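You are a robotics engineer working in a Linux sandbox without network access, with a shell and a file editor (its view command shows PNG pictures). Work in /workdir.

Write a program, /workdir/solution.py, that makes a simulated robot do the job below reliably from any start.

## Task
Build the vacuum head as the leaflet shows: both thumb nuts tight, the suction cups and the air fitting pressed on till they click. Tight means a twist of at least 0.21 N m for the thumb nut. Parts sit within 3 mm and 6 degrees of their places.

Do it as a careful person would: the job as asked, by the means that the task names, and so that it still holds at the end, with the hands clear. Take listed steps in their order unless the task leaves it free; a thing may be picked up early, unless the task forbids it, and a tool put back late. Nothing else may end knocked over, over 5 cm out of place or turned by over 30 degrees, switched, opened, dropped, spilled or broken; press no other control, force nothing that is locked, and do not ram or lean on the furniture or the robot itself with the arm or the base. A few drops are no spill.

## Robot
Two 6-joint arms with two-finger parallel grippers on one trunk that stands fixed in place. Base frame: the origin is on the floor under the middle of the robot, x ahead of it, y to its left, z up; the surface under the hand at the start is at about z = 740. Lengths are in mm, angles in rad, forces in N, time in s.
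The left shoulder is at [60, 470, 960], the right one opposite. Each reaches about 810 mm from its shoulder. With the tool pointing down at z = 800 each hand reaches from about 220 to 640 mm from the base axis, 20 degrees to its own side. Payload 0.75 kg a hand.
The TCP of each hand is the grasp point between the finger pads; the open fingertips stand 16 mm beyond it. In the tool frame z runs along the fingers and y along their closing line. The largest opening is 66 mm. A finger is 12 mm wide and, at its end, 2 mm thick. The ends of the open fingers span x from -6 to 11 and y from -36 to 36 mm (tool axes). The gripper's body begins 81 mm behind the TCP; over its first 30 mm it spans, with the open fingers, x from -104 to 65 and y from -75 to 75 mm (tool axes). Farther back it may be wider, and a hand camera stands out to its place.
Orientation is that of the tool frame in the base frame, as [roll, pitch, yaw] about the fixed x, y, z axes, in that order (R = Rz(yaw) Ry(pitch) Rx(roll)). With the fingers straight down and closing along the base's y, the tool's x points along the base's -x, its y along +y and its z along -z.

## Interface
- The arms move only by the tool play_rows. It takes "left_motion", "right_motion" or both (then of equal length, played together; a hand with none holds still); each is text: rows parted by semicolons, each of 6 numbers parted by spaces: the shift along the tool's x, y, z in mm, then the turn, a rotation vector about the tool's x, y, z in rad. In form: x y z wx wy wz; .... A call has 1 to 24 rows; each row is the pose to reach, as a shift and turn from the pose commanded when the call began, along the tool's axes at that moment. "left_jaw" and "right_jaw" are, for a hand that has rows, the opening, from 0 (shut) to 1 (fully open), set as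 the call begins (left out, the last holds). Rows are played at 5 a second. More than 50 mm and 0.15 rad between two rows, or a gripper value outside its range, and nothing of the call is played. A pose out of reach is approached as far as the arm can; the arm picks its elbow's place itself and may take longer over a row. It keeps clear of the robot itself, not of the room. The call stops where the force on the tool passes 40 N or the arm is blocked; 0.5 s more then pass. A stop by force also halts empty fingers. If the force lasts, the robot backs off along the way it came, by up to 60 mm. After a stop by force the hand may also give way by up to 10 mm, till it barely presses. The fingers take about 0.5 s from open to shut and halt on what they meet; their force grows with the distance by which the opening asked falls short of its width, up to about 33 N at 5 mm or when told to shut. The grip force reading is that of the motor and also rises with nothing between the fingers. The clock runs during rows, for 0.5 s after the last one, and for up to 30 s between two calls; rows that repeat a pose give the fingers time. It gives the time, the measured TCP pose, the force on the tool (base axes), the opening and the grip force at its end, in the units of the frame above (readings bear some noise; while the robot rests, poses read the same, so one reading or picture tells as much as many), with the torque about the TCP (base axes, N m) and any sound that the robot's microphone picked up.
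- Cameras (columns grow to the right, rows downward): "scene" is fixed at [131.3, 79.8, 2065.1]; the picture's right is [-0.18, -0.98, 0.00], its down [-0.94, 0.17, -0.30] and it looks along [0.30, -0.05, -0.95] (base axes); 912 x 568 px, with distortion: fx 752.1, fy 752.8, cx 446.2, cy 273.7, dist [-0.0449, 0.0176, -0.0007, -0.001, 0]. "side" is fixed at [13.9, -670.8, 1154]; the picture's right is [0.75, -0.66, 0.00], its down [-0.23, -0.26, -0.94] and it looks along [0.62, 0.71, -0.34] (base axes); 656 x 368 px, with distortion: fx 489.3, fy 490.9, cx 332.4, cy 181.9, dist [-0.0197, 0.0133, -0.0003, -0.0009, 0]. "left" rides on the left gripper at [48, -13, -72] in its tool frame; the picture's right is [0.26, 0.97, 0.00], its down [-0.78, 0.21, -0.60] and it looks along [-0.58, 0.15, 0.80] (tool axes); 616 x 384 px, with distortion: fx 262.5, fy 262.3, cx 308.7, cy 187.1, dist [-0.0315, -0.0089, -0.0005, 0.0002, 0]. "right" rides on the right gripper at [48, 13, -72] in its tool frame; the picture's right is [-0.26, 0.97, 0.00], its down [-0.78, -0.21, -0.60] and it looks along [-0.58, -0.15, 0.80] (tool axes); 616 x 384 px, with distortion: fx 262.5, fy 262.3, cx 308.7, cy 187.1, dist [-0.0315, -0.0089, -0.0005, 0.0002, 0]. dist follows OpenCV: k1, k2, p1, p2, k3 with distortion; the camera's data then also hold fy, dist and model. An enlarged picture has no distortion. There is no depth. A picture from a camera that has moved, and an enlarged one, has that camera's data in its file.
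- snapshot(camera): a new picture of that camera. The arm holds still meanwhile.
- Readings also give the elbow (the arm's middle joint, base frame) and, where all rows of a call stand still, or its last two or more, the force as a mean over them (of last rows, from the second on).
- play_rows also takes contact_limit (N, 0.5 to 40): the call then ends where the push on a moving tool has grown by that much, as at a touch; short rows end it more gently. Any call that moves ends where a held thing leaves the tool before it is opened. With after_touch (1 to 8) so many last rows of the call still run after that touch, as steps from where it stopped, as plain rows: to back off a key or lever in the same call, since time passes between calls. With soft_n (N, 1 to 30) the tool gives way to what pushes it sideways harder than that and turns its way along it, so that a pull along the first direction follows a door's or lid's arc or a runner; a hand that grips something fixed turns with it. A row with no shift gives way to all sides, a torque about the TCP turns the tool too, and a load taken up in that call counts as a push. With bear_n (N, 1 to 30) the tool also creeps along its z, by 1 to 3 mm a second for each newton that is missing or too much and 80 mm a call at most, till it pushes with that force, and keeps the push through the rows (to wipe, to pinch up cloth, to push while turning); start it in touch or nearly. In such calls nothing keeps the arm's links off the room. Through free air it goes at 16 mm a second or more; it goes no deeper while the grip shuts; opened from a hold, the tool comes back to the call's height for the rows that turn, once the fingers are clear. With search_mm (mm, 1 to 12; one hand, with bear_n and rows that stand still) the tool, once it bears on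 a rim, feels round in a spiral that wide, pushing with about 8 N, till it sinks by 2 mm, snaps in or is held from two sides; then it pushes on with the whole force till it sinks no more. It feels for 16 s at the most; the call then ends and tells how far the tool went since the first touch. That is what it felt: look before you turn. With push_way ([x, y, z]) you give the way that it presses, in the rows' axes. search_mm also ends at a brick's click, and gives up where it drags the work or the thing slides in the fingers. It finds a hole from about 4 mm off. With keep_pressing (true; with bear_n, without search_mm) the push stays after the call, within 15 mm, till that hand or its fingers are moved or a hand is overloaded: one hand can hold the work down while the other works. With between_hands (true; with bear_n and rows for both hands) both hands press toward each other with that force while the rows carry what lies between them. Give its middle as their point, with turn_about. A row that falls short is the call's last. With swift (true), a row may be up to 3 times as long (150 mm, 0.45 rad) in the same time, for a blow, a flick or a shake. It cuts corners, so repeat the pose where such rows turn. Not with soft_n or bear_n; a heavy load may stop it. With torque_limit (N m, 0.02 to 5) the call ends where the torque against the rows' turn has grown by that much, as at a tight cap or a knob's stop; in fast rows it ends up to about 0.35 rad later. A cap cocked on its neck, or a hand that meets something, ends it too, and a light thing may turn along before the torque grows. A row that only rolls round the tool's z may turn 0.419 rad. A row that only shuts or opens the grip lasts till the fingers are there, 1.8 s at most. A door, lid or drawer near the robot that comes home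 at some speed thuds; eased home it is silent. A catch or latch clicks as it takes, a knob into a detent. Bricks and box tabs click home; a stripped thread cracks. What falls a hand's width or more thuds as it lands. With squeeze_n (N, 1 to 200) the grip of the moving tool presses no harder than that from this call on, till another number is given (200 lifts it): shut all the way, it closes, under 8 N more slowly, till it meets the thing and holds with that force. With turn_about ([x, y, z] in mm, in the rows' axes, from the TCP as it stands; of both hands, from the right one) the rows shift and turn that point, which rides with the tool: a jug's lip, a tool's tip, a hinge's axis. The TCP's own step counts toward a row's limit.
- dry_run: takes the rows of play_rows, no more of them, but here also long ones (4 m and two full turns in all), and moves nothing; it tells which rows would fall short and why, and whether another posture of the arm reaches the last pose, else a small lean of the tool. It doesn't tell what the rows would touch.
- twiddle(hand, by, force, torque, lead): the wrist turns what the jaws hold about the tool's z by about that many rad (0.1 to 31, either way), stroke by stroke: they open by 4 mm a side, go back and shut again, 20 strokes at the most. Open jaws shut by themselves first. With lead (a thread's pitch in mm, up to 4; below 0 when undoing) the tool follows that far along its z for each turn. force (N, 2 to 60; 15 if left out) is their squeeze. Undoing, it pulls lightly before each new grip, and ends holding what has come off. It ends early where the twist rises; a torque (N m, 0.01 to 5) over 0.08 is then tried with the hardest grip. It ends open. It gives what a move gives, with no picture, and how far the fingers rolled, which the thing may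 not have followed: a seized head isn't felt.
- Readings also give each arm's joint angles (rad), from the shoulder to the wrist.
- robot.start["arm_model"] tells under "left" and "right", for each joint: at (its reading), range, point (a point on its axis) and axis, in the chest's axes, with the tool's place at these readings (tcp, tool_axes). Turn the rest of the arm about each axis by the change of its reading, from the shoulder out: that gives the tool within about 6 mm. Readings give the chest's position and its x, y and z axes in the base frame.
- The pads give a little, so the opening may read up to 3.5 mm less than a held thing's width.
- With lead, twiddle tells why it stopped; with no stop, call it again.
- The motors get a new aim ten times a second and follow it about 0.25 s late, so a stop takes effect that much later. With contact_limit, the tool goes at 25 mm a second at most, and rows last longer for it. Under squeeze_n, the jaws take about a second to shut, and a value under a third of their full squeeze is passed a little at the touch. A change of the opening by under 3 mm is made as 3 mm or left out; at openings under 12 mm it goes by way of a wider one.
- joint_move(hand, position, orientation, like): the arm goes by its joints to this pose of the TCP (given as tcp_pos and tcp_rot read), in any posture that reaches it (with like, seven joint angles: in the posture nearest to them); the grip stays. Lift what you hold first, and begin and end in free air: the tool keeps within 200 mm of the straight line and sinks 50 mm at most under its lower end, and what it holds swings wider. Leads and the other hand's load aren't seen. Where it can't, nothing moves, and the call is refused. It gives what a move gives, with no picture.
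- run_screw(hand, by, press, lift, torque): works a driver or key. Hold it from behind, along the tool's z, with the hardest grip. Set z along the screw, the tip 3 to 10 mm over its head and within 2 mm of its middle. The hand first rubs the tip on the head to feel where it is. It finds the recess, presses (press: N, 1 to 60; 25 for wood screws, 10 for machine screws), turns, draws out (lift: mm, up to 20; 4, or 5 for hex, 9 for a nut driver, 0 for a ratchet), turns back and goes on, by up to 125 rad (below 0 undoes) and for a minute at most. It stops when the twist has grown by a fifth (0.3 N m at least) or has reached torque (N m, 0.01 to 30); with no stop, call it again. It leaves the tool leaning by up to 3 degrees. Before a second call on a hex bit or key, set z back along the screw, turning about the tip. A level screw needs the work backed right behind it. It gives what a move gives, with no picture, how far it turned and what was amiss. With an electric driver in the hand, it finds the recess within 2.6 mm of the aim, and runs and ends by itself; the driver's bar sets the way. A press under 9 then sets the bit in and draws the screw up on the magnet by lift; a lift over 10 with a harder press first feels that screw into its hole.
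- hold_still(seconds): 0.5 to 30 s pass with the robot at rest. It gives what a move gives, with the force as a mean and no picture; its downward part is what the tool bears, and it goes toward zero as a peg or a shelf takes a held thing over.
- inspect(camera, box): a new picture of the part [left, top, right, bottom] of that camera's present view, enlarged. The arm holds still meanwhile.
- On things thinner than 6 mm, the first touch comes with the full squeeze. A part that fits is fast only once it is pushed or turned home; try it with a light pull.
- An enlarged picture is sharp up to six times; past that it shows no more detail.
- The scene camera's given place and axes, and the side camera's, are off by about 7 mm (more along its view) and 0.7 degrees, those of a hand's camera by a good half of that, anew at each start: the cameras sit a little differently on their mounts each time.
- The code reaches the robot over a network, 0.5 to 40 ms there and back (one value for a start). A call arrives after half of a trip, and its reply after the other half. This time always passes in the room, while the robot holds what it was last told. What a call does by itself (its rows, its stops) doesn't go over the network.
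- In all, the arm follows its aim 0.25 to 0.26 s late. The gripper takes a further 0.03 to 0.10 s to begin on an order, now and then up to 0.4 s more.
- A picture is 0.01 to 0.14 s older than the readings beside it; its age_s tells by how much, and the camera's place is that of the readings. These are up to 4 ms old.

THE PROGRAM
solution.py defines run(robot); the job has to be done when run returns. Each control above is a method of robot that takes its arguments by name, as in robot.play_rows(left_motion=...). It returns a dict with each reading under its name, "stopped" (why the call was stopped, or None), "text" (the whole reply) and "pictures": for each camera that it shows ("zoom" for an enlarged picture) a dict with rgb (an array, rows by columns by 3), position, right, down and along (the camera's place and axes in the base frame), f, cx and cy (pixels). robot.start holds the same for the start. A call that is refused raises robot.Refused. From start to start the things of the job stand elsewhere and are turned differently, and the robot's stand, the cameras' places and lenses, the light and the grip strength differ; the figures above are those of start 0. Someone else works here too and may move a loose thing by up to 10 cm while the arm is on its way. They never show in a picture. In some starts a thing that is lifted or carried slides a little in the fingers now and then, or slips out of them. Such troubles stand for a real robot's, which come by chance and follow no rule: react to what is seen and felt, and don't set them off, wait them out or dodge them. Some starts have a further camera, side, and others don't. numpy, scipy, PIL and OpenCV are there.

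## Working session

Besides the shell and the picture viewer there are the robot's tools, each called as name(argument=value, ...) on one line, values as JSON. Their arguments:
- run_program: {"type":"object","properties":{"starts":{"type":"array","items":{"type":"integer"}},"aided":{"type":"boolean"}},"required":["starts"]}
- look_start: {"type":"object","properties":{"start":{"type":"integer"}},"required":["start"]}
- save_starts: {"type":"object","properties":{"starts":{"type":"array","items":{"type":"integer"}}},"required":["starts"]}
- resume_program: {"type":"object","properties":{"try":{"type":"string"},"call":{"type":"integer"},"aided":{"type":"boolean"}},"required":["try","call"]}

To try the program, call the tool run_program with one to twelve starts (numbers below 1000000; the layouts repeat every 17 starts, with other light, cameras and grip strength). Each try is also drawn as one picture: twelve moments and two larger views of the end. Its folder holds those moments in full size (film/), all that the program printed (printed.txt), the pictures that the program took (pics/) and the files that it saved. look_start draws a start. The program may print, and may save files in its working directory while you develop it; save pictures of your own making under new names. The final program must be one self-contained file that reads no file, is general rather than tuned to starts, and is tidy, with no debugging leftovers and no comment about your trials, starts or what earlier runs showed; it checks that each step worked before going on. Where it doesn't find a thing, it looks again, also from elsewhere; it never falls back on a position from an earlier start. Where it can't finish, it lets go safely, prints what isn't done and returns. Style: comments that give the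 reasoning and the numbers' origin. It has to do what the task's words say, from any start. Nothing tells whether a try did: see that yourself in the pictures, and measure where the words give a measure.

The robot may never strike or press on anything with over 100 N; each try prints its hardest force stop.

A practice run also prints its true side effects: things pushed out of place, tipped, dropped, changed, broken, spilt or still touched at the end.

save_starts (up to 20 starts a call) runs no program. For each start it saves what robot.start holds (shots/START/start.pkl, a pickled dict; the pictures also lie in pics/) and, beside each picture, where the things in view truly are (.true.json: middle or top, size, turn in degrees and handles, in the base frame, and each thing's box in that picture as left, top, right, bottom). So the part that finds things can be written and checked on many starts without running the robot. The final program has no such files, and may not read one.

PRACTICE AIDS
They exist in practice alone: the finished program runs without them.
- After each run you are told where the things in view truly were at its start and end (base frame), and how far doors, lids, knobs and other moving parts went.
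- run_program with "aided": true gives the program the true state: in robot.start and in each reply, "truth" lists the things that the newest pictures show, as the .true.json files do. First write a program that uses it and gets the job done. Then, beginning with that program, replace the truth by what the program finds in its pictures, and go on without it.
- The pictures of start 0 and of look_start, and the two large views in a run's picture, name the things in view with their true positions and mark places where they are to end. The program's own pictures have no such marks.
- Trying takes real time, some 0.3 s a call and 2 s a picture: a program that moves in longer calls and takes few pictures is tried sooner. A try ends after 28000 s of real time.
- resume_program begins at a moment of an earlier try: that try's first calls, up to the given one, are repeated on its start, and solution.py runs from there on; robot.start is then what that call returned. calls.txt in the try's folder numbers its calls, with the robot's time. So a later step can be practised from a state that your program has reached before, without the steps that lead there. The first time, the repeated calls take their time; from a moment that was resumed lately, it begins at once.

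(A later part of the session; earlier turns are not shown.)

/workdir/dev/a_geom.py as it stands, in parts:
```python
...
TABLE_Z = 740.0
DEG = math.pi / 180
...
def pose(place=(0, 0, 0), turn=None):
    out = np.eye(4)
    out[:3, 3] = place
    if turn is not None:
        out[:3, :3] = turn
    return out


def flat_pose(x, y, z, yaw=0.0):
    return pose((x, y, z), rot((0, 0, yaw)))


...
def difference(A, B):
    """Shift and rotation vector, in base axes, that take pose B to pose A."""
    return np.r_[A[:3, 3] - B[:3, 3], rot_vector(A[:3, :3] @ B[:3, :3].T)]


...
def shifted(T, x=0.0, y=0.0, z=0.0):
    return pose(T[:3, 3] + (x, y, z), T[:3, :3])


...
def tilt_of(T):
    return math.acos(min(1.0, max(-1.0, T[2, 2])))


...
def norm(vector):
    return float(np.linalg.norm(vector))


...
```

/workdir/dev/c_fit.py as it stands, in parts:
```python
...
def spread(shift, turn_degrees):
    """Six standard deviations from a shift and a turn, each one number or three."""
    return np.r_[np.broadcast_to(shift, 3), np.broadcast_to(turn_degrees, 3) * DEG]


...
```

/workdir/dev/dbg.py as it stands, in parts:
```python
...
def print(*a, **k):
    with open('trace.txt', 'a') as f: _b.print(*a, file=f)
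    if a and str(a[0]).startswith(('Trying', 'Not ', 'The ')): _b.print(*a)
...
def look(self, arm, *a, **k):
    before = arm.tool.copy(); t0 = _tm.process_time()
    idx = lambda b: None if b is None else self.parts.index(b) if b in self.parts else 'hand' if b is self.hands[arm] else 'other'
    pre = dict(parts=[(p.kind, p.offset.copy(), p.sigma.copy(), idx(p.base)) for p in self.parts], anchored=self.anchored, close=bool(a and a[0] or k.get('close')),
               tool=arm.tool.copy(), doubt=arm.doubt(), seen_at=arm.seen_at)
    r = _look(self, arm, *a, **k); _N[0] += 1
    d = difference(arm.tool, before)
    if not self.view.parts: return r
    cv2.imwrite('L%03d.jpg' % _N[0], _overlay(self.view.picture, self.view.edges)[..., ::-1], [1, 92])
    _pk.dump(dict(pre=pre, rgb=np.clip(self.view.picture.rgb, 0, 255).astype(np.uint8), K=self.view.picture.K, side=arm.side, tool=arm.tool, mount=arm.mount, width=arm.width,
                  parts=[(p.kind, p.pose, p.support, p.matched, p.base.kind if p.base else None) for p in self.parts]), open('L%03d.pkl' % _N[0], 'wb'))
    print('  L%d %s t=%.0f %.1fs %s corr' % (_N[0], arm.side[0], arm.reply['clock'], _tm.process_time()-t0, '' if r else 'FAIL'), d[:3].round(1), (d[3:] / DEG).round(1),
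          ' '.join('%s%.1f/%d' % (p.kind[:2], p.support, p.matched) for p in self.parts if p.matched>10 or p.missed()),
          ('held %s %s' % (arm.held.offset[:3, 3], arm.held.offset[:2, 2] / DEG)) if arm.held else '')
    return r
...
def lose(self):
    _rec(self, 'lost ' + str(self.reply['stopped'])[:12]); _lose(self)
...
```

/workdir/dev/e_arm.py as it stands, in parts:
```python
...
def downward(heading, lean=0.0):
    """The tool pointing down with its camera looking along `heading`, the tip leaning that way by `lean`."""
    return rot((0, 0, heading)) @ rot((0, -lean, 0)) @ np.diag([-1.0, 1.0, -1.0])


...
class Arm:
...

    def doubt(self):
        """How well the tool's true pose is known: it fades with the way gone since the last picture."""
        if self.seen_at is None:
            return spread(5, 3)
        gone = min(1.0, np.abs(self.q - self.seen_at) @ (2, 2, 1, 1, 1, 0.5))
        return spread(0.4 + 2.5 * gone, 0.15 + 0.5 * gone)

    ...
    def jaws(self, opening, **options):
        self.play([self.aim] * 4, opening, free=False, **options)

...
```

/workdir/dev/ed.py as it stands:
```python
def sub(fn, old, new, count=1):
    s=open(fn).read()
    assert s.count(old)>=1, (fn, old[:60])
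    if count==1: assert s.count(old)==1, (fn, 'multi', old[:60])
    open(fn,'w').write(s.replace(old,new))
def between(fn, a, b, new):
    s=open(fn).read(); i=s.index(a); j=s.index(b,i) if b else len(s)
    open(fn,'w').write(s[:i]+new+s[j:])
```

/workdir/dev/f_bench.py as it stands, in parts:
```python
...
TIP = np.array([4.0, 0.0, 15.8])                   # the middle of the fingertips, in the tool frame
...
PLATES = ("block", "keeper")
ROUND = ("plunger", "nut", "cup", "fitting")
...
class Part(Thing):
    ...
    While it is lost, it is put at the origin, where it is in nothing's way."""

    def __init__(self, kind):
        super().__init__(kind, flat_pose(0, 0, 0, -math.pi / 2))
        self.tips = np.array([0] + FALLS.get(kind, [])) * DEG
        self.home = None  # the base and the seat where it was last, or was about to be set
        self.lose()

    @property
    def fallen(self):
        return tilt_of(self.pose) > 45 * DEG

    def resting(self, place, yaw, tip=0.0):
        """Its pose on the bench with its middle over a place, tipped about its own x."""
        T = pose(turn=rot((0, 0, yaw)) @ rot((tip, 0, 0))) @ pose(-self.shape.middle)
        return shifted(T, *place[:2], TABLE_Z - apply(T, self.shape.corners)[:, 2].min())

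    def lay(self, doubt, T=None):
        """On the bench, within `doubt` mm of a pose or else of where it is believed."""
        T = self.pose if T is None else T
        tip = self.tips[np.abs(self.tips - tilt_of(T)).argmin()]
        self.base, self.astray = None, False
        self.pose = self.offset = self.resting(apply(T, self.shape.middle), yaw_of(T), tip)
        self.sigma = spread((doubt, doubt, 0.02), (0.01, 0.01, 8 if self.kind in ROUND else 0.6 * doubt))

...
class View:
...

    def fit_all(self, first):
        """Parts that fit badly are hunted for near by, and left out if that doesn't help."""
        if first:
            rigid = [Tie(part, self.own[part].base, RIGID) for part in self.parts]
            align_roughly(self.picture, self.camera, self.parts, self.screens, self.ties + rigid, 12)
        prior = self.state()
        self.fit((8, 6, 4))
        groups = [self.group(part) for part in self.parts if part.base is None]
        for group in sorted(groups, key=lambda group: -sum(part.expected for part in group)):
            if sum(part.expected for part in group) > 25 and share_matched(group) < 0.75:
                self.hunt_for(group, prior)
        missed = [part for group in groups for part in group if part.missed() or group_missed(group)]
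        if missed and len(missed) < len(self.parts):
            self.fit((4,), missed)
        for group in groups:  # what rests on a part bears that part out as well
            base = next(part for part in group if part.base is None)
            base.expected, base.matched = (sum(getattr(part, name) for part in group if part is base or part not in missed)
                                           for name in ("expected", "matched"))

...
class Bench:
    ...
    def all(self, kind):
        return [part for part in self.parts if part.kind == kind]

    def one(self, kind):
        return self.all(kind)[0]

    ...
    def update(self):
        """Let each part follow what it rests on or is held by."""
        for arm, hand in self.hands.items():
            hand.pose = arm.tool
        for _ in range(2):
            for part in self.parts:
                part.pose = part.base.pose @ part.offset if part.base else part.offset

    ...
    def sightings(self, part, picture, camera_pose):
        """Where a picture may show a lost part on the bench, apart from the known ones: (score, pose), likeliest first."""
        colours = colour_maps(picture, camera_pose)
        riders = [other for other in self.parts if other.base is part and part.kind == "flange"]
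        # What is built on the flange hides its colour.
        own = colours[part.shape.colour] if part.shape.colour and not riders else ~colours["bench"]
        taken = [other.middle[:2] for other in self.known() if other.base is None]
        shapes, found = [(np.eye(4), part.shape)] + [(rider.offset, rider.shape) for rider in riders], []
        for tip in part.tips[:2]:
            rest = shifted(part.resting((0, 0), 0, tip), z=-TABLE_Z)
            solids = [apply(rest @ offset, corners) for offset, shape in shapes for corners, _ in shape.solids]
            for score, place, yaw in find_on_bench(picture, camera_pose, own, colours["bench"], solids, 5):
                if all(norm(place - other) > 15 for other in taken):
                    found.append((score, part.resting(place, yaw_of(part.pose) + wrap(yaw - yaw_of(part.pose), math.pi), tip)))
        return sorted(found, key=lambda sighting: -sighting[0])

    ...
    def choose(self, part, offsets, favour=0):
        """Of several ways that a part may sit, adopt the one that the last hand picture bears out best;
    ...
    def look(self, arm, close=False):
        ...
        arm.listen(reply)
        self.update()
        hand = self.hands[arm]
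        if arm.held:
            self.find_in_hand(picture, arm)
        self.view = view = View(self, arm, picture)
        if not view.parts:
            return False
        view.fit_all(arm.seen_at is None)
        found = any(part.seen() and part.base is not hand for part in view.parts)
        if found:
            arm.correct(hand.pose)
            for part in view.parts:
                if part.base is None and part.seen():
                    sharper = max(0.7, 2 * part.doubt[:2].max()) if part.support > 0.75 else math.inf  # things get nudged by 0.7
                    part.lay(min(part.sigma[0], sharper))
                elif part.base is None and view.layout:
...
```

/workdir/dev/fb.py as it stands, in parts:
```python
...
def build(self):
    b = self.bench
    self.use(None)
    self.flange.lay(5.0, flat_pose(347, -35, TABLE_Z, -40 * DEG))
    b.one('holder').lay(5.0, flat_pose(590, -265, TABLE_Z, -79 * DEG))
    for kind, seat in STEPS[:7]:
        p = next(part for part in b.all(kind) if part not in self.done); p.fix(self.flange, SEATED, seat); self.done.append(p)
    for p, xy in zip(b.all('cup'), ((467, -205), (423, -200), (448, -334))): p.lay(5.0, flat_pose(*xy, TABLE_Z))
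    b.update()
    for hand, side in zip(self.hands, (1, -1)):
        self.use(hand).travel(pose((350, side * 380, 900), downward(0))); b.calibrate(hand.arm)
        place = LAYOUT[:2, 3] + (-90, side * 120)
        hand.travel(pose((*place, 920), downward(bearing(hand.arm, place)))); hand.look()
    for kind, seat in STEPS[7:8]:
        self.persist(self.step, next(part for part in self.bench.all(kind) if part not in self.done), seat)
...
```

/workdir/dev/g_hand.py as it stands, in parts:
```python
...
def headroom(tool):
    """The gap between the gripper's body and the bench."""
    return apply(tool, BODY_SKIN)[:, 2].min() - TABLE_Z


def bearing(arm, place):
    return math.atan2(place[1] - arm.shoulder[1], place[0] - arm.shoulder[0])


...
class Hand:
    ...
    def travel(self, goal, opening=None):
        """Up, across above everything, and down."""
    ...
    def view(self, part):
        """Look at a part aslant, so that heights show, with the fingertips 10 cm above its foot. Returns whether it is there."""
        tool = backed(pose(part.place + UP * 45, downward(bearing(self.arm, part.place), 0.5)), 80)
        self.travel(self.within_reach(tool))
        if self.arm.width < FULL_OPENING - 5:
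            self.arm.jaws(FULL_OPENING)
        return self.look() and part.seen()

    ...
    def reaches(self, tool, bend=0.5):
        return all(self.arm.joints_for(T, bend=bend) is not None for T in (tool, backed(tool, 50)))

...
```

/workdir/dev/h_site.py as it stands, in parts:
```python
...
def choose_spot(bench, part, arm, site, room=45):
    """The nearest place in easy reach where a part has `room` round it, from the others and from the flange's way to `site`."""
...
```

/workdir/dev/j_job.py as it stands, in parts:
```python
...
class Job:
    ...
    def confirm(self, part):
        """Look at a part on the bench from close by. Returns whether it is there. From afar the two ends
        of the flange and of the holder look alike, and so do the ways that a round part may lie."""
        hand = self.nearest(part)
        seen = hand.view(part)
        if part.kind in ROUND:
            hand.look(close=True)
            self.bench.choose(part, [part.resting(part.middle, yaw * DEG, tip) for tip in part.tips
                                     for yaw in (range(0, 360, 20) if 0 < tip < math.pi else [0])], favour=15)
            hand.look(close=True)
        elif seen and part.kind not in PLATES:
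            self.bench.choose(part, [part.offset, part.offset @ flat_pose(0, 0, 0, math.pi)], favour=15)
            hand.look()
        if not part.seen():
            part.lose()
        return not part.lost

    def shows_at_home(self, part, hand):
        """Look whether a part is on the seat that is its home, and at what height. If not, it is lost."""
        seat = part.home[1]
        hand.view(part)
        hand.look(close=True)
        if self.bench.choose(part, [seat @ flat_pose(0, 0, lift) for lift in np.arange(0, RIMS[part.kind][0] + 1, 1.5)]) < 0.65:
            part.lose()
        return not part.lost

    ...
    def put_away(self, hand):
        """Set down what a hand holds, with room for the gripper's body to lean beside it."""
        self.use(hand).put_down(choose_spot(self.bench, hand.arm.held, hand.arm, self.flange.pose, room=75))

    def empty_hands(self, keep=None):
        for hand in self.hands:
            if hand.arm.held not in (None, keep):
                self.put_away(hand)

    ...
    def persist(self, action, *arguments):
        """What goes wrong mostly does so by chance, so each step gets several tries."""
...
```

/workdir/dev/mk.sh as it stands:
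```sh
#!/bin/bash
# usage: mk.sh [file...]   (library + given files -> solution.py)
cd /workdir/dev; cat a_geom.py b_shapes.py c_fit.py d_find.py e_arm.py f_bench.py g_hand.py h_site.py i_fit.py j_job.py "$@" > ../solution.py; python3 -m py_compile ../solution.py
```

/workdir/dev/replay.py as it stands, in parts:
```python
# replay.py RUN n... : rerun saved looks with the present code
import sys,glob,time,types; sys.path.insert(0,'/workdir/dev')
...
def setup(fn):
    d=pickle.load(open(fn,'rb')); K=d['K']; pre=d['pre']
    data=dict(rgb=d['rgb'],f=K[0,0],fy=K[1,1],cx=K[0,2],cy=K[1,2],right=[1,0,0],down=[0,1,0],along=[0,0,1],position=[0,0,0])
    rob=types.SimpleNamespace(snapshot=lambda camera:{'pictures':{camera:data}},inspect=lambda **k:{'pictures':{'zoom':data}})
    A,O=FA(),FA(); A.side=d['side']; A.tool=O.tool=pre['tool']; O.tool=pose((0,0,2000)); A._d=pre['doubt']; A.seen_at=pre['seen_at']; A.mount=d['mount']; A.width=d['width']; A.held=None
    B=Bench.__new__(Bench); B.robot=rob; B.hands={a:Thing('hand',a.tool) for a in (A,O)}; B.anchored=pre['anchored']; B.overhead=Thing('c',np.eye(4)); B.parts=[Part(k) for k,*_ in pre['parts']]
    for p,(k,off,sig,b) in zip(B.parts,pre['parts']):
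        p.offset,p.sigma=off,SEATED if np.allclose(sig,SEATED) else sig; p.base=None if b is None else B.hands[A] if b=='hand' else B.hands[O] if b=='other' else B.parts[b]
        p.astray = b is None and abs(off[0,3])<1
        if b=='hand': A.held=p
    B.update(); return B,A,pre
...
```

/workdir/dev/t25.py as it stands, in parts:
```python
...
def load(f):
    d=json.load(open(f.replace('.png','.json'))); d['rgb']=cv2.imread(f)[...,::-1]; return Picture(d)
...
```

```bash
cd /workdir; head -60 runs/031_start109/trace.txt | cut -c1-200; grep -n "choose\|confirm" runs/031_start109/trace.txt | tail -20
```

```text
  L1 l t=1069 0.6s  corr [-0.1 -0.4  2. ] [-3.7 -1.2  2.3] fl1.0/688 bl1.0/173 ke0.9/142 ho1.0/155 nu1.0/80 nu1.0/45 cu0.1/2 fi0.9/18 
  L2 r t=1091 0.6s  corr [2.  6.5 0.7] [ 0.9  0.6 -0.9] fl1.0/851 bl1.0/190 ke1.0/217 ho0.9/129 nu1.0/70 nu1.0/82 cu0.0/0 cu1.0/46 pl1.0/24 pl1.0/14 
== cup [-32.   0.  62.] t=1091
  L3 r t=1095 0.4s  corr [-0.6  0.   0.8] [0.  0.  0.1] fl0.8/129 bl0.8/30 ke0.8/44 ho1.0/106 nu0.9/18 cu0.0/3 cu1.0/40 cu1.0/93 
Trying again: the cup is not where it was
== cup [-32.   0.  62.] t=1100
   sightings cup ['0.83 [ 418. -214.] 0', '0.83 [ 442. -350.] 0', '0.83 [ 444.   -338.78] 77']
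  L4 r t=1113 0.5s  corr [-1.   0.1  0.2] [-0.3  0.1 -0. ] fl1.0/333 bl1.0/86 ke1.0/87 ho1.0/194 nu0.9/11 cu0.4/41 cu1.0/41 cu1.0/94 pl0.8/22 fi0.9/18 
  L5 r t=1113 0.4s  corr [-0.  -0.   0.2] [ 0.1 -0.  -0. ] fl0.9/193 bl1.0/84 ho1.0/248 cu0.3/55 cu1.0/72 
   choose cup 0.33 [ 436.94 -199.69  751.  ]
  L6 r t=1113 0.5s  corr [0.1 0.1 0.3] [ 0.1 -0.   0. ] fl0.9/198 bl1.0/84 ho1.0/253 cu0.2/30 cu1.0/111 fi0.9/11 
   confirm cup False [  0.   0. 740.] -80 tip 0
  L7 r t=1120 0.4s  corr [-0.7 -0.6  0.4] [-0.   0.   0.3] ho1.0/173 cu0.1/12 cu1.0/80 cu1.0/88 fi0.9/37 
  L8 r t=1120 0.4s  corr [-0.1 -0.1 -0.5] [-0.1  0.1 -0. ] ho0.9/338 cu0.0/8 cu1.0/136 fi0.8/86 
   choose cup 0.27 [ 460.78 -342.94  747.81]
  L9 r t=1120 0.5s  corr [-0.1 -0.1 -0.4] [-0.   0.1 -0. ] ho0.9/340 cu0.2/12 cu1.0/163 fi0.8/88 
   confirm cup False [  0.   0. 740.] -121 tip 0
  L10 r t=1124 0.4s  corr [0.5 0.3 0.6] [ 0.1 -0.2  0. ] ho1.0/178 cu0.1/13 cu1.0/75 cu1.0/81 fi0.9/33 
  L11 r t=1124 0.5s  corr [ 0.  -0.  -0.1] [ 0.  0. -0.] ho0.9/356 cu0.0/8 cu1.0/144 fi0.8/85 
   choose cup 0.23 [ 439.47 -348.97  751.  ]
  L12 r t=1124 0.5s  corr [0.2 0.1 0.3] [ 0.1 -0.1  0. ] ho1.0/371 cu0.3/40 cu1.0/100 fi0.8/97 
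   confirm cup False [  0.   0. 740.] 166 tip 0
  L13 r t=1131 0.5s  corr [ 0.6  0.6 -0.7] [-0.1  0.  -0.3] fl1.0/389 bl1.0/96 ke1.0/112 ho1.0/228 nu1.0/13 cu0.3/25 cu1.0/62 cu1.0/88 pl0.9/37 pl0.9/33 fi0.9/40 
  L14 r t=1131 0.6s  corr [-0.1 -0.1  0.2] [-0. -0. -0.] fl0.9/262 bl1.0/107 ke0.9/32 ho1.0/235 cu0.1/14 cu1.0/138 
   choose cup 0.29 [ 437.04 -199.46  747.81]
  L15 r t=1131 0.6s  corr [0.1 0.2 0.6] [ 0.1 -0.1  0. ] fl0.9/269 bl1.0/109 ke0.9/36 ho1.0/236 nu0.6/12 cu0.5/31 cu1.0/109 
   confirm cup False [  0.   0. 740.] -82 tip 0
  L16 l t=1147 0.2s  corr [-0.1 -1.   0.2] [0.2 0.  0. ] fl1.0/450 bl1.0/158 ke1.0/63 nu1.0/52 cu1.0/23 pl0.9/19 pl0.9/18 pl0.9/16 
   sightings cup ['0.16 [200.   359.22] 77', '0.15 [736.   443.22] 77', '0.13 [738. 432.] 0']
  L17 l t=1152 0.0s FAIL corr [0. 0. 0.] [0. 0. 0.]  
   sightings cup ['0.18 [734.   447.22] 77', '0.18 [736. 434.] 0', '0.10 [752. 430.] 0']
  L18 r t=1163 0.2s  corr [ 0.9  1.3 -2.6] [0.4 0.5 0.6] fl0.9/589 bl1.0/148 ke1.0/179 ho0.9/168 nu0.9/63 cu1.0/35 pl1.0/14 pl1.0/17 pl1.0/21 fi0.8/18 
   sightings cup ['0.16 [ 200.   -332.78] 77', '0.12 [ 408. -188.] 0', '0.12 [ 200.   -394.78] 77']
  L19 r t=1168 0.1s  corr [-0.7  0.6  0. ] [0.1 0.3 0.1] fl1.0/74 bl1.0/27 ho0.9/89 cu1.0/47 cu0.9/34 fi0.7/18 
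   sightings cup ['0.18 [ 468. -324.] 0', '0.10 [ 200.   -548.78] 77', '0.06 [ 202.   -524.78] 77']
   find cup False [  0.   0. 740.] -82
Trying again: the cup can't be found
== cup [-32.   0.  62.] t=1168
   sightings cup ['0.83 [ 418. -214.] 0', '0.83 [ 442. -350.] 0', '0.83 [ 444.   -338.78] 77']
  L20 r t=1178 0.5s  corr [-0.9  0.1  1.8] [-0.1 -0.1 -0.2] fl0.9/344 bl1.0/86 ke1.0/91 ho1.0/186 nu0.9/11 cu0.4/37 cu1.0/41 cu1.0/89 pl0.8/22 fi0.7/12 
  L21 r t=1178 0.4s  corr [-0.1 -0.1  0.2] [ 0. -0. -0.] fl0.9/199 bl1.0/87 ho1.0/250 cu0.3/46 cu1.0/72 
   choose cup 0.33 [ 412.71 -199.42  751.  ]
  L22 r t=1178 0.6s  corr [0.1 0.2 0.4] [ 0.1 -0.1  0. ] fl0.9/204 bl1.0/88 ho1.0/252 cu0.3/45 cu1.0/97 
   confirm cup False [  0.   0. 740.] 80 tip 0
  L23 r t=1184 0.4s  corr [-0.5 -0.7  0. ] [-0.1  0.   0.2] ho1.0/173 cu0.1/13 cu1.0/79 cu1.0/87 fi0.9/36 
  L24 r t=1184 0.4s  corr [-0.1 -0.1 -0.2] [ 0.  0. -0.] ho0.9/348 cu0.1/20 cu1.0/142 fi0.8/90 
   choose cup 0.24 [ 460.11 -343.2   747.81]
  L25 r t=1184 0.5s  corr [-0.1 -0.1 -0.4] [-0.   0.1 -0. ] ho0.9/349 cu0.2/13 cu1.0/161 fi0.8/91 
   confirm cup False [  0.   0. 740.] -122 tip 0
  L26 r t=1188 0.4s  corr [0.  0.4 0.3] [ 0.  -0.1  0.1] ho1.0/183 cu0.1/12 cu1.0/79 cu1.0/84 fi0.9/35 
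  L27 r t=1188 0.5s  corr [ 0.  -0.1 -0.1] [ 0.  0. -0.] ho0.9/367 cu0.0/7 cu1.0/148 fi0.8/90 
   choose cup 0.25 [ 449.89 -326.53  747.81]
  L28 r t=1188 0.5s  corr [0.2 0.1 0.4] [ 0.1 -0.1 -0. ] ho0.9/367 cu0.3/28 cu1.0/154 fi0.8/90 
   confirm cup False [  0.   0. 740.] 25 tip 0
  L29 r t=1195 0.5s  corr [ 0.7  0.7 -0.9] [-0.2  0.1 -0.3] fl0.9/381 bl1.0/94 ke1.0/107 ho1.0/221 nu0.9/13 cu0.1/11 cu1.0/74 cu1.0/88 pl0.9/35 pl0.9/33 fi0.8/36 
  L30 r t=1195 0.6s  corr [-0.1 -0.1  0.3] [-0. -0. -0.] fl0.9/252 bl1.0/105 ke0.9/29 ho1.0/236 cu0.1/19 cu1.0/133 
   choose cup 0.38 [ 437.02 -198.73  747.81]
  L31 r t=1195 0.6s  corr [0.2 0.2 0.7] [ 0.1 -0.1  0. ] fl0.9/270 bl1.0/107 ke0.9/34 ho1.0/238 cu0.3/36 cu1.0/86 
   confirm cup False [  0.   0. 740.] -79 tip 0
  L32 l t=1212 0.2s  corr [-0.  -0.2  0.1] [-0.1 -0.  -0. ] fl1.0/446 bl1.0/157 ke1.0/65 nu1.0/51 cu1.0/15 pl0.9/18 pl1.0/17 pl0.9/17 
123:   confirm cup False [  0.   0. 740.] -118 tip 0
138:   choose cup 0.30 [ 428.99 -194.78  747.81]
140:   confirm cup False [  0.   0. 740.] -48 tip 0
143:   choose cup 0.35 [ 409.21 -210.54  751.  ]
145:   confirm cup True [ 418.02 -198.37  751.  ] 130 tip 90
153:   choose cup 0.28 [ 437.25 -202.09  747.81]
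155:   confirm cup False [  0.   0. 740.] -92 tip 0
158:   choose cup 0.30 [ 405.82 -207.92  751.  ]
160:   confirm cup False [  0.   0. 740.] 124 tip 0
163:   choose cup 0.22 [ 455.25 -348.45  747.81]
165:   confirm cup False [  0.   0. 740.] -177 tip 0
168:   choose cup 0.21 [ 450.32 -350.61  751.  ]
170:   confirm cup False [  0.   0. 740.] -169 tip 0
185:   choose cup 0.32 [ 420.27 -213.9   751.  ]
187:   confirm cup False [  0.   0. 740.] 177 tip 0
190:   choose cup 0.14 [ 453.39 -346.57  740.  ]
192:   confirm cup False [  0.   0. 740.] -0 tip 0
195:   choose cup 0.29 [ 414.93 -203.81  740.  ]
197:   confirm cup True [ 426.4 -190.9  740. ] 0 tip 0
224:   choose cup 0.98 [-31.99   0.34  62.48]
```

```bash
cd /workdir/dev; python3 - <<'E'
from ed import *
sub('fb.py','    b.update()\n','    b.update(); b.overhead.pose = shifted(b.overhead.pose, 5.5, 15)\n')
sub('f_bench.py','if all(norm(place - other) > 15 for other in taken):','if all(norm(place - other) > 18 for other in taken):')
between('j_job.py','        seen = hand.view(part)\n','    def shows_at_home(','''        seen = hand.view(part)
        if part.kind in ROUND:
            hand.look(close=True)
            poses = [part.resting(part.middle, yaw * DEG, tip) for tip in part.tips for yaw in (range(0, 360, 20) if 0 < tip < 3 else [0])]
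            seen = self.bench.choose(part, poses, favour=15) > 0.7 and hand.look(close=True)
        elif seen and part.kind not in PLATES:
            self.bench.choose(part, [part.offset, part.offset @ flat_pose(0, 0, 0, math.pi)], favour=15)
            hand.look()
        if not (seen and part.seen()):
            part.lose()
        return not part.lost

''')
E
./mk.sh dbg.py fb.py
```

```text
(no output)
```

resume_program(try="030_start109", call=929, aided=true)

```text
start 109: the program ran to its end; ended at 1229 s after 134 calls; force stops 0; side effects: none; picture: runs/032_start109/film.png
truly, at the start (base frame, mm): flange plate middle [484.0, 28.0, 769.0], turned -65.0 degrees; guide block middle [474.0, 267.0, 752.0], turned -74.0 degrees; keeper plate middle [558.0, 310.0, 745.0], turned -88.0 degrees; brass plunger middle [577.0, -203.0, 773.0], turned -79.0 degrees; brass plunger middle [586.0, -244.0, 773.0], turned -79.0 degrees; brass plunger middle [594.0, -285.0, 773.0], turned -79.0 degrees; suction cup middle [423.0, -200.0, 751.0], turned -109.0 degrees; suction cup middle [467.0, -205.0, 751.0], turned -114.0 degrees; suction cup middle [448.0, -334.0, 751.0], turned -118.0 degrees; thumb nut middle [449.0, -151.0, 748.0], turned -78.0 degrees; thumb nut middle [551.0, -135.0, 748.0], turned -111.0 degrees; air fitting middle [602.0, -326.0, 766.0], turned -79.0 degrees; plunger holder middle [590.0, -265.0, 750.0], turned -79.0 degrees; leaflet middle [752.0, 102.0, 873.0], turned -95.0 degrees
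truly, at the end (base frame, mm): flange plate middle [347.0, -35.0, 769.0], turned -40.0 degrees; guide block middle [348.0, -34.0, 764.0], turned -40.0 degrees; keeper plate middle [348.0, -35.0, 781.0], turned -40.0 degrees; brass plunger middle [372.0, -55.0, 781.0], turned -42.0 degrees; brass plunger middle [347.0, -35.0, 781.0], turned -97.0 degrees; brass plunger middle [323.0, -14.0, 781.0], turned -111.0 degrees; suction cup middle [423.0, -200.0, 751.0], turned -109.0 degrees; suction cup middle [323.0, -14.0, 814.0], turned 34.0 degrees; suction cup middle [448.0, -334.0, 751.0], turned -118.0 degrees; thumb nut middle [407.0, -85.0, 794.0], turned -121.0 degrees; thumb nut middle [287.0, 15.0, 794.0], turned -124.0 degrees; air fitting middle [599.0, -328.0, 766.0], turned -78.0 degrees
Trying again: the cup is not where it was
```

```bash
cd /workdir; head -70 runs/032_start109/trace.txt | cut -c1-200
```

```text
  L1 l t=1069 0.5s  corr [-0.1 -0.4  2.1] [-3.6 -1.1  2.2] fl1.0/682 bl0.9/171 ke0.9/142 ho1.0/153 nu1.0/80 nu0.9/43 cu0.0/1 fi0.9/16 
  L2 r t=1091 0.6s  corr [1.5 7.2 0.7] [ 0.9  0.6 -0.5] fl1.0/829 bl1.0/190 ke1.0/200 ho1.0/141 nu1.0/69 nu0.9/81 cu0.0/0 cu1.0/48 cu1.0/24 pl1.0/23 
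== cup [-32.   0.  62.] t=1091
  L3 r t=1095 0.4s  corr [ 0.  -0.8  0.9] [0.1 0.1 0. ] fl0.8/130 bl0.7/32 ke0.8/43 ho1.0/112 nu0.8/12 cu0.0/0 cu1.0/32 cu1.0/93 
Trying again: the cup is not where it was
== cup [-32.   0.  62.] t=1099
   sightings cup ['0.76 [ 442.   -264.78] 77', '0.71 [ 442. -276.] 0', '0.17 [ 430. -212.] 0']
  L4 r t=1113 0.4s  corr [-1.7 -0.3  0.4] [-0.1  0.1  0. ] fl0.9/250 bl0.9/65 ke0.9/43 ho1.0/195 nu0.9/74 cu0.9/94 cu1.0/89 cu1.0/97 
  L5 r t=1113 0.2s  corr [ 0.  -0.  -0.4] [ 0.1  0.  -0. ] ho1.0/367 cu0.8/159 cu1.0/165 cu1.0/172 
   choose cup 0.83 [ 446.35 -261.89  747.81]
  L6 r t=1113 0.2s  corr [ 0.2 -0.   0.1] [ 0.1 -0.1 -0. ] ho1.0/366 cu0.8/159 cu1.0/166 cu1.0/172 
   confirm cup True [ 446.14 -261.87  747.81] -13 tip 77
   find cup True [ 446.14 -261.87  747.81] -13
  L7 r t=1124 0.4s  corr [-2.5 -2.9 -1.8] [0.4 0.1 0.1] ho0.8/42 cu1.0/125 cu1.0/34 
  L8 r t=1126 0.1s  corr [-0.3  0.2 -0.6] [ 0.2 -0.2  0. ] ho1.0/13 cu1.0/176 cu1.0/63 
   gripped cup by right w 13.9 lean 28
  L9 r t=1129 0.3s  corr [-0.2  0.4  0.2] [-0.   0.1 -0.1] cu0.7/101 cu1.0/30 
  L10 r t=1143 1.0s  corr [-0.4  0.5  1.5] [-0.2 -0.9  0.2] fl0.6/40 ho0.8/43 cu0.6/94 cu0.6/28 cu0.9/103 pl0.7/29 held [16.21  2.38 18.58] [-43.5    0.49]
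  L11 r t=1156 0.8s  corr [-0.9  0.9 -0. ] [0.3 0.1 0.2] fl0.5/52 ho0.7/68 cu0.5/76 cu0.9/96 pl0.7/22 
   put down [ 360. -270.]
   sightings cup ['0.84 [ 360.   -277.22] 77', '0.84 [ 422. -198.] 0', '0.83 [ 360. -268.] 0']
  L12 r t=1172 1.1s  corr [ 1.9 -0.2  3.7] [-0.3  0.   0.2] fl1.0/276 bl1.0/58 ke1.0/55 ho1.0/133 cu0.4/47 cu0.4/31 cu1.0/74 
  L13 r t=1172 0.7s  corr [ 0.1 -0.1  0.1] [ 0.   0.1 -0. ] fl1.0/51 bl1.0/13 ho1.0/250 cu0.3/60 cu0.3/44 cu1.0/142 
   choose cup 0.99 [ 359.86 -264.08  740.  ]
  L14 r t=1172 0.4s  corr [0.2 0.1 0.2] [ 0.1 -0.   0. ] fl1.0/51 bl1.0/13 ho1.0/250 cu1.0/167 cu0.4/47 cu1.0/142 
   confirm cup True [ 359.68 -264.22  740.  ] 0 tip 0
   find cup True [ 359.68 -264.22  740.  ] 0
  L15 r t=1179 0.4s  corr [ 1.1 -1.9 -0.7] [-0.6 -0.4 -0.2] fl1.0/18 ho1.0/104 cu1.0/80 cu0.4/19 cu1.0/59 
  L16 r t=1181 0.4s  corr [-0.2  0.1 -0. ] [ 0. -0.  0.] ho1.0/102 cu1.0/136 cu0.3/27 cu1.0/22 
   gripped cup by right w 13.5 lean 8
  L17 r t=1185 0.4s  corr [0.1 0.2 0.3] [-0.1 -0.1 -0. ] fl0.8/83 ke0.9/13 ho1.0/69 nu0.8/32 cu0.5/56 
   heading 0
  L18 r t=1194 0.8s  corr [-1.1 -0.2 -0.3] [ 0.1 -0.2 -0.1] fl1.0/1419 bl1.0/366 ke1.0/423 nu1.0/131 nu1.0/88 cu0.6/59 pl1.0/48 pl0.9/45 pl0.9/36 held [ 4.99 -0.07 22.26] [-8.48 -0.37]
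  L19 r t=1196 0.5s  corr [-0.  -0.  -0.4] [-0.   0.1 -0. ] fl1.0/2096 bl1.0/578 ke1.0/706 nu1.0/237 cu0.8/221 pl1.0/110 pl1.0/116 pl0.9/99 held [ 4.41 -0.45 22.73] [-7.86  0.49]
  L20 r t=1199 0.4s  corr [-0.  -0.  -0.3] [-0.1  0.1 -0. ] fl0.9/2070 bl1.0/515 ke1.0/671 nu1.0/262 cu1.0/329 pl1.0/107 pl0.9/113 pl0.9/57 held [ 5.21 -0.02 21.63] [-8.18  0.18]
   hover: t 1200 lift 10.9 (rim 8) err [0.1 0.  0.2] tilt 0.6 F [-1.1  0.3  0.9] w 20.5
  L21 r t=1206 0.4s  corr [0.  0.  0.6] [0. 0. 0.] fl0.9/1888 bl1.0/452 ke1.0/591 nu1.0/268 cu1.0/333 pl1.0/124 pl0.9/118 pl1.0/35 held [ 5.22 -0.01 21.6 ] [-8.19  0.19]
   seen: t 1206 lift 4.0 (rim 8) err [-0.6  0.2  0.1] tilt 0.4 F [ 0.  -1.5  0.8] w 20.5
   caught True: t 1206 lift 4.0 (rim 8) err [-0.6  0.2  0.1] tilt 0.4 F [ 0.  -1.5  0.8] w 20.5
   press 6 F [1.1 2.1 9. ]
  L22 r t=1208 0.4s  corr [-0.  -0.  -0.1] [-0. -0. -0.] fl0.9/2029 bl1.0/517 ke1.0/659 nu1.0/270 cu1.0/331 pl1.0/121 pl0.9/109 pl0.8/16 held [ 5.22 -0.03 21.59] [-8.14  0.25]
   seen: t 1208 lift 1.1 (rim 8) err [ 0.2  1.1 -0.2] tilt 0.2 F [1.1 2.1 9. ] w 20.5
   press 12 F [ 0.7  1.9 12.3]
  L23 r t=1209 0.4s  corr [0.  0.  0.1] [-0.  0.  0.] fl0.9/1888 bl1.0/456 ke1.0/568 nu0.9/262 cu1.0/330 pl1.0/122 pl0.9/106 pl0.8/18 held [ 5.16 -0.03 21.61] [-7.95  0.22]
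   seen: t 1209 lift 0.9 (rim 8) err [ 0.5  1.1 -0.1] tilt 0.1 F [ 0.7  1.9 12.3] w 20.5
  TEXT heard: snap
   press 17 F [ 2.3  5.1 17.1]
  L24 r t=1211 0.4s  corr [-0.  -0.  -0.2] [ 0.  0. -0.] fl0.9/1914 bl1.0/468 ke1.0/603 nu0.9/251 cu1.0/292 pl1.0/120 pl0.9/99 pl0.9/17 held [ 4.58 -0.01 21.61] [-5.78  0.19]
   seen: t 1211 lift 0.1 (rim 8) err [ 0.4  1.1 -0.1] tilt 2.1 F [ 2.3  5.1 17.1] w 20.5
   attached cup at [-32.     0.    62.07] support 0.95/292; flange [343.8  -32.34] -38.3
  L25 r t=1221 0.2s  corr [-0.2 -0.3  0.5] [0.2 0.2 0. ] fl1.0/767 bl1.0/96 ke1.0/288 nu1.0/89 nu1.0/94 cu1.0/101 pl0.9/31 pl0.9/26 
  L26 r t=1221 0.2s  corr [ 0.  -0.  -0.3] [ 0. -0. -0.] fl1.0/1024 bl1.0/50 ke1.0/336 nu1.0/152 nu1.0/82 cu1.0/177 pl0.9/73 pl1.0/75 pl0.9/15 
   choose cup 0.99 [-32.03   0.27  62.59]
   gap cup 0.6
```

```bash
cd /workdir/runs/032_start109; python3 -c "
import cv2,numpy as np
ims=[cv2.resize(cv2.imread('L%03d.jpg'%n),(740,461)) for n in (5,8,9,10,11,12)]
cv2.imwrite('/workdir/m1.png',np.vstack([np.hstack(ims[i:i+2]) for i in (0,2,4)]))"
```

```text
(no output)
```

View /workdir/m1.png

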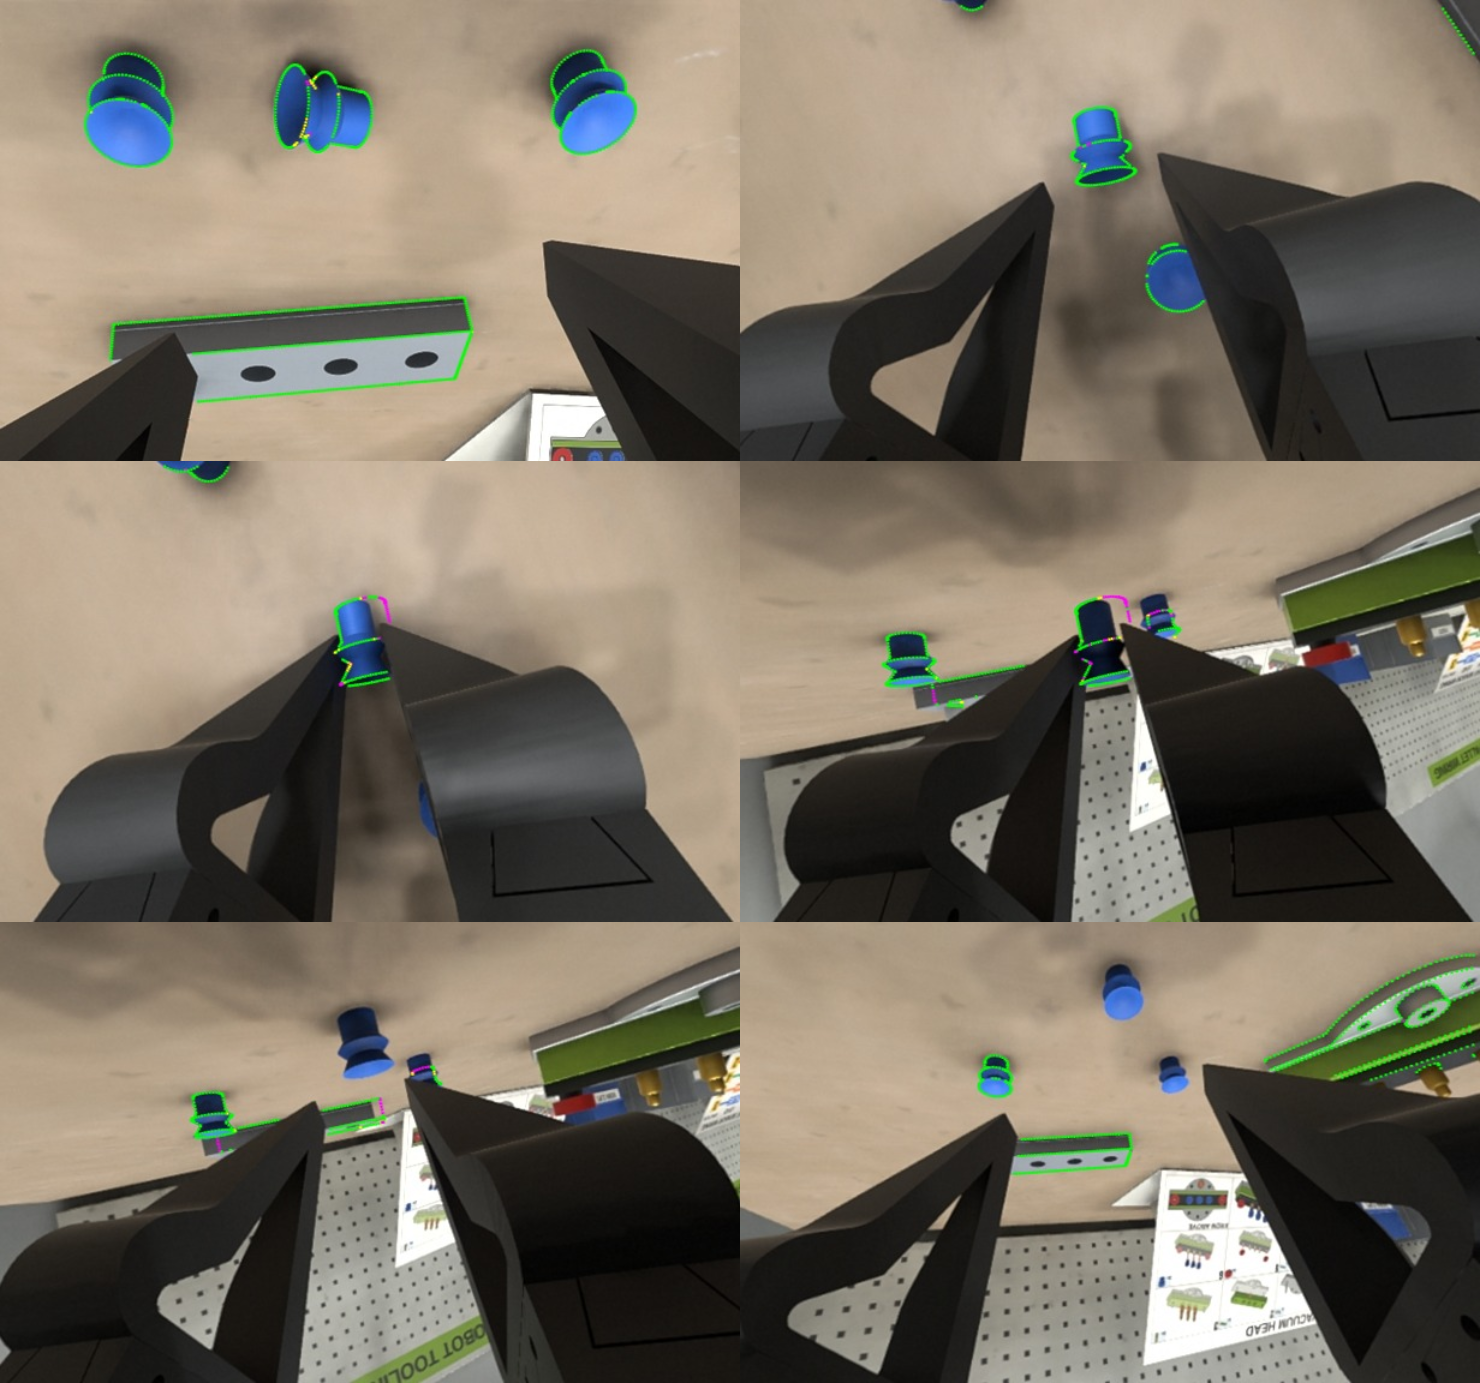

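```bash
cd /workdir/dev; cat > t30.py <<'E'
from replay import *
for n in (10,11,12):
  for name,doubt,first in (('as is',None,0),('wide',spread(4,1.5),0),('wide+rough',spread(4,1.5),1)):
    B,A,pre=setup(f'/workdir/runs/032_start109/L{n:03d}.pkl')
    if doubt is not None: A._d=doubt
    if first: A.seen_at=None
    r=B.look(A,pre['close']); d=difference(A.tool,pre['tool'])
    print(n,name,r,d[:3],d[3:]/DEG,' '.join('%s%.2f/%d'%(p.kind[:2],p.support,p.matched) for p in B.parts if p.expected>10))
E
python3 t30.py; python3 - <<'E'
import pickle,numpy as np
np.set_printoptions(precision=2,suppress=True)
L=pickle.load(open('/workdir/runs/032_start109/log.pkl','rb'))
for e in L:
    if 1120<e['t']<1160 and e['side']=='right': print('%.0f'%e['t'],e['what'],e['q'])
E
```

```text
10 as is True [-0.38  0.46  1.54] [-0.21 -0.94  0.23] fl0.56/40 bl0.09/2 ho0.78/43 cu0.65/94 cu0.64/28 cu0.90/103 pl0.71/29
10 wide True [-0.76  0.43  0.48] [-0.54 -1.23  0.63] fl0.51/40 bl0.09/2 ho0.87/48 cu0.65/94 cu0.62/28 cu0.84/97 pl0.73/30
10 wide+rough True [-0.25  7.45  5.03] [1.34 0.13 1.38] fl0.80/183 bl0.87/47 ke0.78/29 ho0.99/67 cu0.65/94 cu1.00/81 cu0.96/109 pl0.95/38
11 as is True [-0.93  0.88 -0.04] [0.29 0.13 0.22] fl0.50/52 bl0.00/0 ho0.65/68 cu0.46/76 cu0.42/10 cu0.93/96 pl0.69/22
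11 wide True [-1.26 -0.53  1.56] [1.17 0.53 0.58] fl0.33/34 bl0.43/25 ke0.65/24 ho0.81/84 cu0.19/32 cu0.26/8 cu0.94/98 pl0.68/17
11 wide+rough True [-1.75  0.23  3.67] [1.74 1.15 0.17] fl0.82/174 bl0.97/33 ke0.78/18 ho0.81/82 cu0.96/157 cu0.98/47 cu0.95/95 pl0.69/24
12 as is True [ 1.86 -0.17  3.69] [-0.3   0.03  0.16] fl0.99/276 bl1.00/58 ke1.00/55 ho0.99/133 cu0.44/47 cu0.44/31 cu1.00/74
12 wide True [ 2.26 -0.5   4.13] [-0.41  0.13  0.31] fl0.99/276 bl1.00/58 ke1.00/55 ho0.99/133 cu0.44/47 cu0.44/31 cu1.00/74
12 wide+rough True [ 1.59 -6.12  4.54] [-0.5   0.18 -0.61] fl0.99/276 bl1.00/58 ke1.00/55 ho0.99/133 cu0.46/49 cu0.44/31 cu1.00/74
1122 free [0.17 0.27 2.05 0.62 0.76 1.5 ]
1124 free [0.17 0.35 2.08 0.74 0.67 1.37]
1126 free [0.23 0.48 2.04 0.84 0.58 1.3 ]
1127 free [0.26 0.54 2.02 0.9  0.54 1.27]
1128 free [0.27 0.54 2.02 0.89 0.52 1.27]
1129 touch [0.27 0.54 2.02 0.9  0.52 1.26]
1132 touch [0.27 0.46 2.02 0.79 0.57 1.39]
1134 free [0.28 0.3  1.99 0.62 0.71 1.59]
1141 free [ 0.61  0.05  2.65  0.03 -0.45  0.01]
1143 free [ 0.61  0.38  2.64 -0.01 -0.74  0.04]
1145 free [ 0.6   0.46  2.61  0.01 -0.79  0.05]
1146 touch [ 0.61  0.46  2.61  0.01 -0.79  0.04]
1146 touch [ 0.61  0.47  2.61  0.01 -0.79  0.04]
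1147 touch [ 0.61  0.48  2.61  0.02 -0.81  0.04]
1148 touch [ 0.62  0.5   2.61  0.02 -0.83  0.04]
1149 touch [ 0.62  0.52  2.61  0.01 -0.86  0.04]
1150 touch [ 0.62  0.53  2.61  0.01 -0.88  0.04]
1150 touch [ 0.62  0.54  2.61  0.01 -0.9   0.04]
1151 touch [ 0.62  0.55  2.61  0.01 -0.91  0.04]
1152 touch [ 0.61  0.55  2.61  0.01 -0.91  0.04]
1152 touch [ 0.61  0.55  2.61  0.01 -0.92  0.04]
1154 touch [ 0.61  0.55  2.61  0.01 -0.92  0.04]
1156 free [ 0.63  0.4   2.75  0.04 -0.93  0.04]
1159 free [ 0.63  0.02  2.77  0.06 -0.57 -0.  ]
```

```bash
cd /workdir/dev; cat > t31.py <<'E'
from replay import *
rows=[]
for r in sorted(glob.glob('/workdir/runs/030*')):
    fs=sorted(glob.glob(r+'/L*.pkl')); D=[pickle.load(open(f,'rb')) for f in fs]
    for i,d in enumerate(D):
        nx=next((e for e in D[i+1:] if e['side']==d['side']),None)
        if nx is None or d['pre']['seen_at'] is None: continue
        dq=np.abs(nx['pre']['seen_at']-d['pre']['seen_at']); c=difference(d['tool'],d['pre']['tool'])
        rows.append((dq[3]+dq[4],norm(c[:3]),norm(c[3:])/DEG,fs[i]))
R=np.array([r[:3] for r in rows])
for a,b in ((0,.2),(.2,.4),(.4,.6),(.6,.8),(.8,1),(1,1.3),(1.3,9)):
    m=(R[:,0]>=a)&(R[:,0]<b)
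    if m.any(): print(a,b,m.sum(),np.percentile(R[m,1],[50,90,100]),np.percentile(R[m,2],[50,90,100]))
pickle.dump([r for r in rows if r[0]>0.8],open('/tmp/big.pkl','wb'))
E
python3 t31.py
```

```text
0 0.2 1362 [0.33 1.54 4.34] [0.09 0.32 2.45]
0.2 0.4 63 [1.61 3.05 4.18] [0.37 0.65 1.44]
0.4 0.6 102 [1.46 2.8  3.61] [0.33 0.63 1.56]
0.6 0.8 138 [1.65 2.81 4.55] [0.32 0.68 1.16]
0.8 1 42 [1.8  3.01 3.44] [0.41 0.74 1.12]
1 1.3 15 [1.57 2.58 3.89] [0.17 0.69 0.85]
```

```bash
cd /workdir/dev; python3 - <<'E'
from ed import *
sub('e_arm.py','''    def doubt(self):
        """How well the tool's true pose is known: it fades with the way gone since the last picture."""
        if self.seen_at is None:
''','''    @property
    def adrift(self):
        """Whether the tool's pose has yet to be seen with the wrist bent anything like as it is now."""
        return self.seen_at is None or np.abs(self.q - self.seen_at)[3:5].sum() > 1.4

    def doubt(self):
        """How well the tool's true pose is known: it fades with the way gone since the last picture."""
        if self.adrift:
''')
sub('f_bench.py','view.fit_all(arm.seen_at is None)','view.fit_all(arm.adrift)')
sub('f_bench.py','''    def fit_all(self, first):
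        """Parts that fit badly are hunted for near by, and left out if that doesn't help."""
        if first:''','''    def fit_all(self, adrift):
        """Parts that fit badly are hunted for near by, and left out if that doesn't help."""
        if adrift:''')
sub('dbg.py','seen_at=arm.seen_at)','seen_at=arm.seen_at, adrift=arm.adrift)')
sub('replay.py',"A.seen_at=pre['seen_at'];","A.seen_at=pre['seen_at']; A.adrift=pre.get('adrift',A.seen_at is None);")
sub('t30.py',"A.seen_at=None","A.adrift=True"); sub('t30.py',"('wide+rough',spread(4,1.5),1)","('wide+rough',spread(5,3),1)")
E
python3 t30.py | grep rough
cat > fc.py <<'E'


# ---- fault injection C: drop round parts and fetch them again
def build(self):
    self.persist(self.prepare)
    rng = np.random.default_rng(int(self.flange.place[0] * 10))
    b = self.bench
    for part in [b.all('cup')[0], b.all('plunger')[0], b.all('nut')[0], b.one('fitting'), b.all('cup')[1], b.all('nut')[1]]:
        print('== %s' % part.kind)
        try:
            hand = self.persist(self.fetch, part); arm = hand.arm
            place = choose_spot(b, part, arm, self.flange.pose, room=60)
            for _ in range(50):
                lean = rng.uniform(45, 70) if part.kind in ('nut', 'cup') else rng.uniform(-25, 40)
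                turn = downward(bearing(arm, place) + rng.uniform(-2, 2), lean * DEG)
                T = pose(np.r_[place, TABLE_Z + rng.uniform(45, 70)] - turn @ TIP, turn)
                if hand.reaches(T) and hand.reaches(shifted(T, z=100), 0.25) and headroom(T) > 15: break
            hand.travel(T); arm.jaws(60); arm.jaws(60); arm.held = None; part.lose()
            hand = self.persist(self.fetch, part)
            print('The %s is held, lean %.0f' % (part.kind, (math.pi - tilt_of(hand.arm.tool)) / DEG))
            self.put_away(hand)
        except Trouble as t:
            print('Not got: %s' % t); self.empty_hands()
Job.build = build
E
./mk.sh dbg.py fc.py
```

```text
10 wide+rough True [-0.24  7.47  5.04] [1.34 0.13 1.39] fl0.80/182 bl0.87/46 ke0.78/29 ho0.99/67 cu0.65/94 cu1.00/81 cu0.96/109 pl0.95/38
11 wide+rough True [-1.79  0.21  3.68] [1.74 1.15 0.18] fl0.83/175 bl1.00/35 ke0.78/18 ho0.81/83 cu0.96/157 cu0.98/47 cu0.96/96 pl0.69/24
12 wide+rough True [ 1.35 -5.4   5.01] [-0.59  0.22 -0.87] fl0.99/279 bl1.00/58 ke1.00/55 ho0.76/121 cu0.45/48 cu1.00/70 cu1.00/74 fi0.00/0
```

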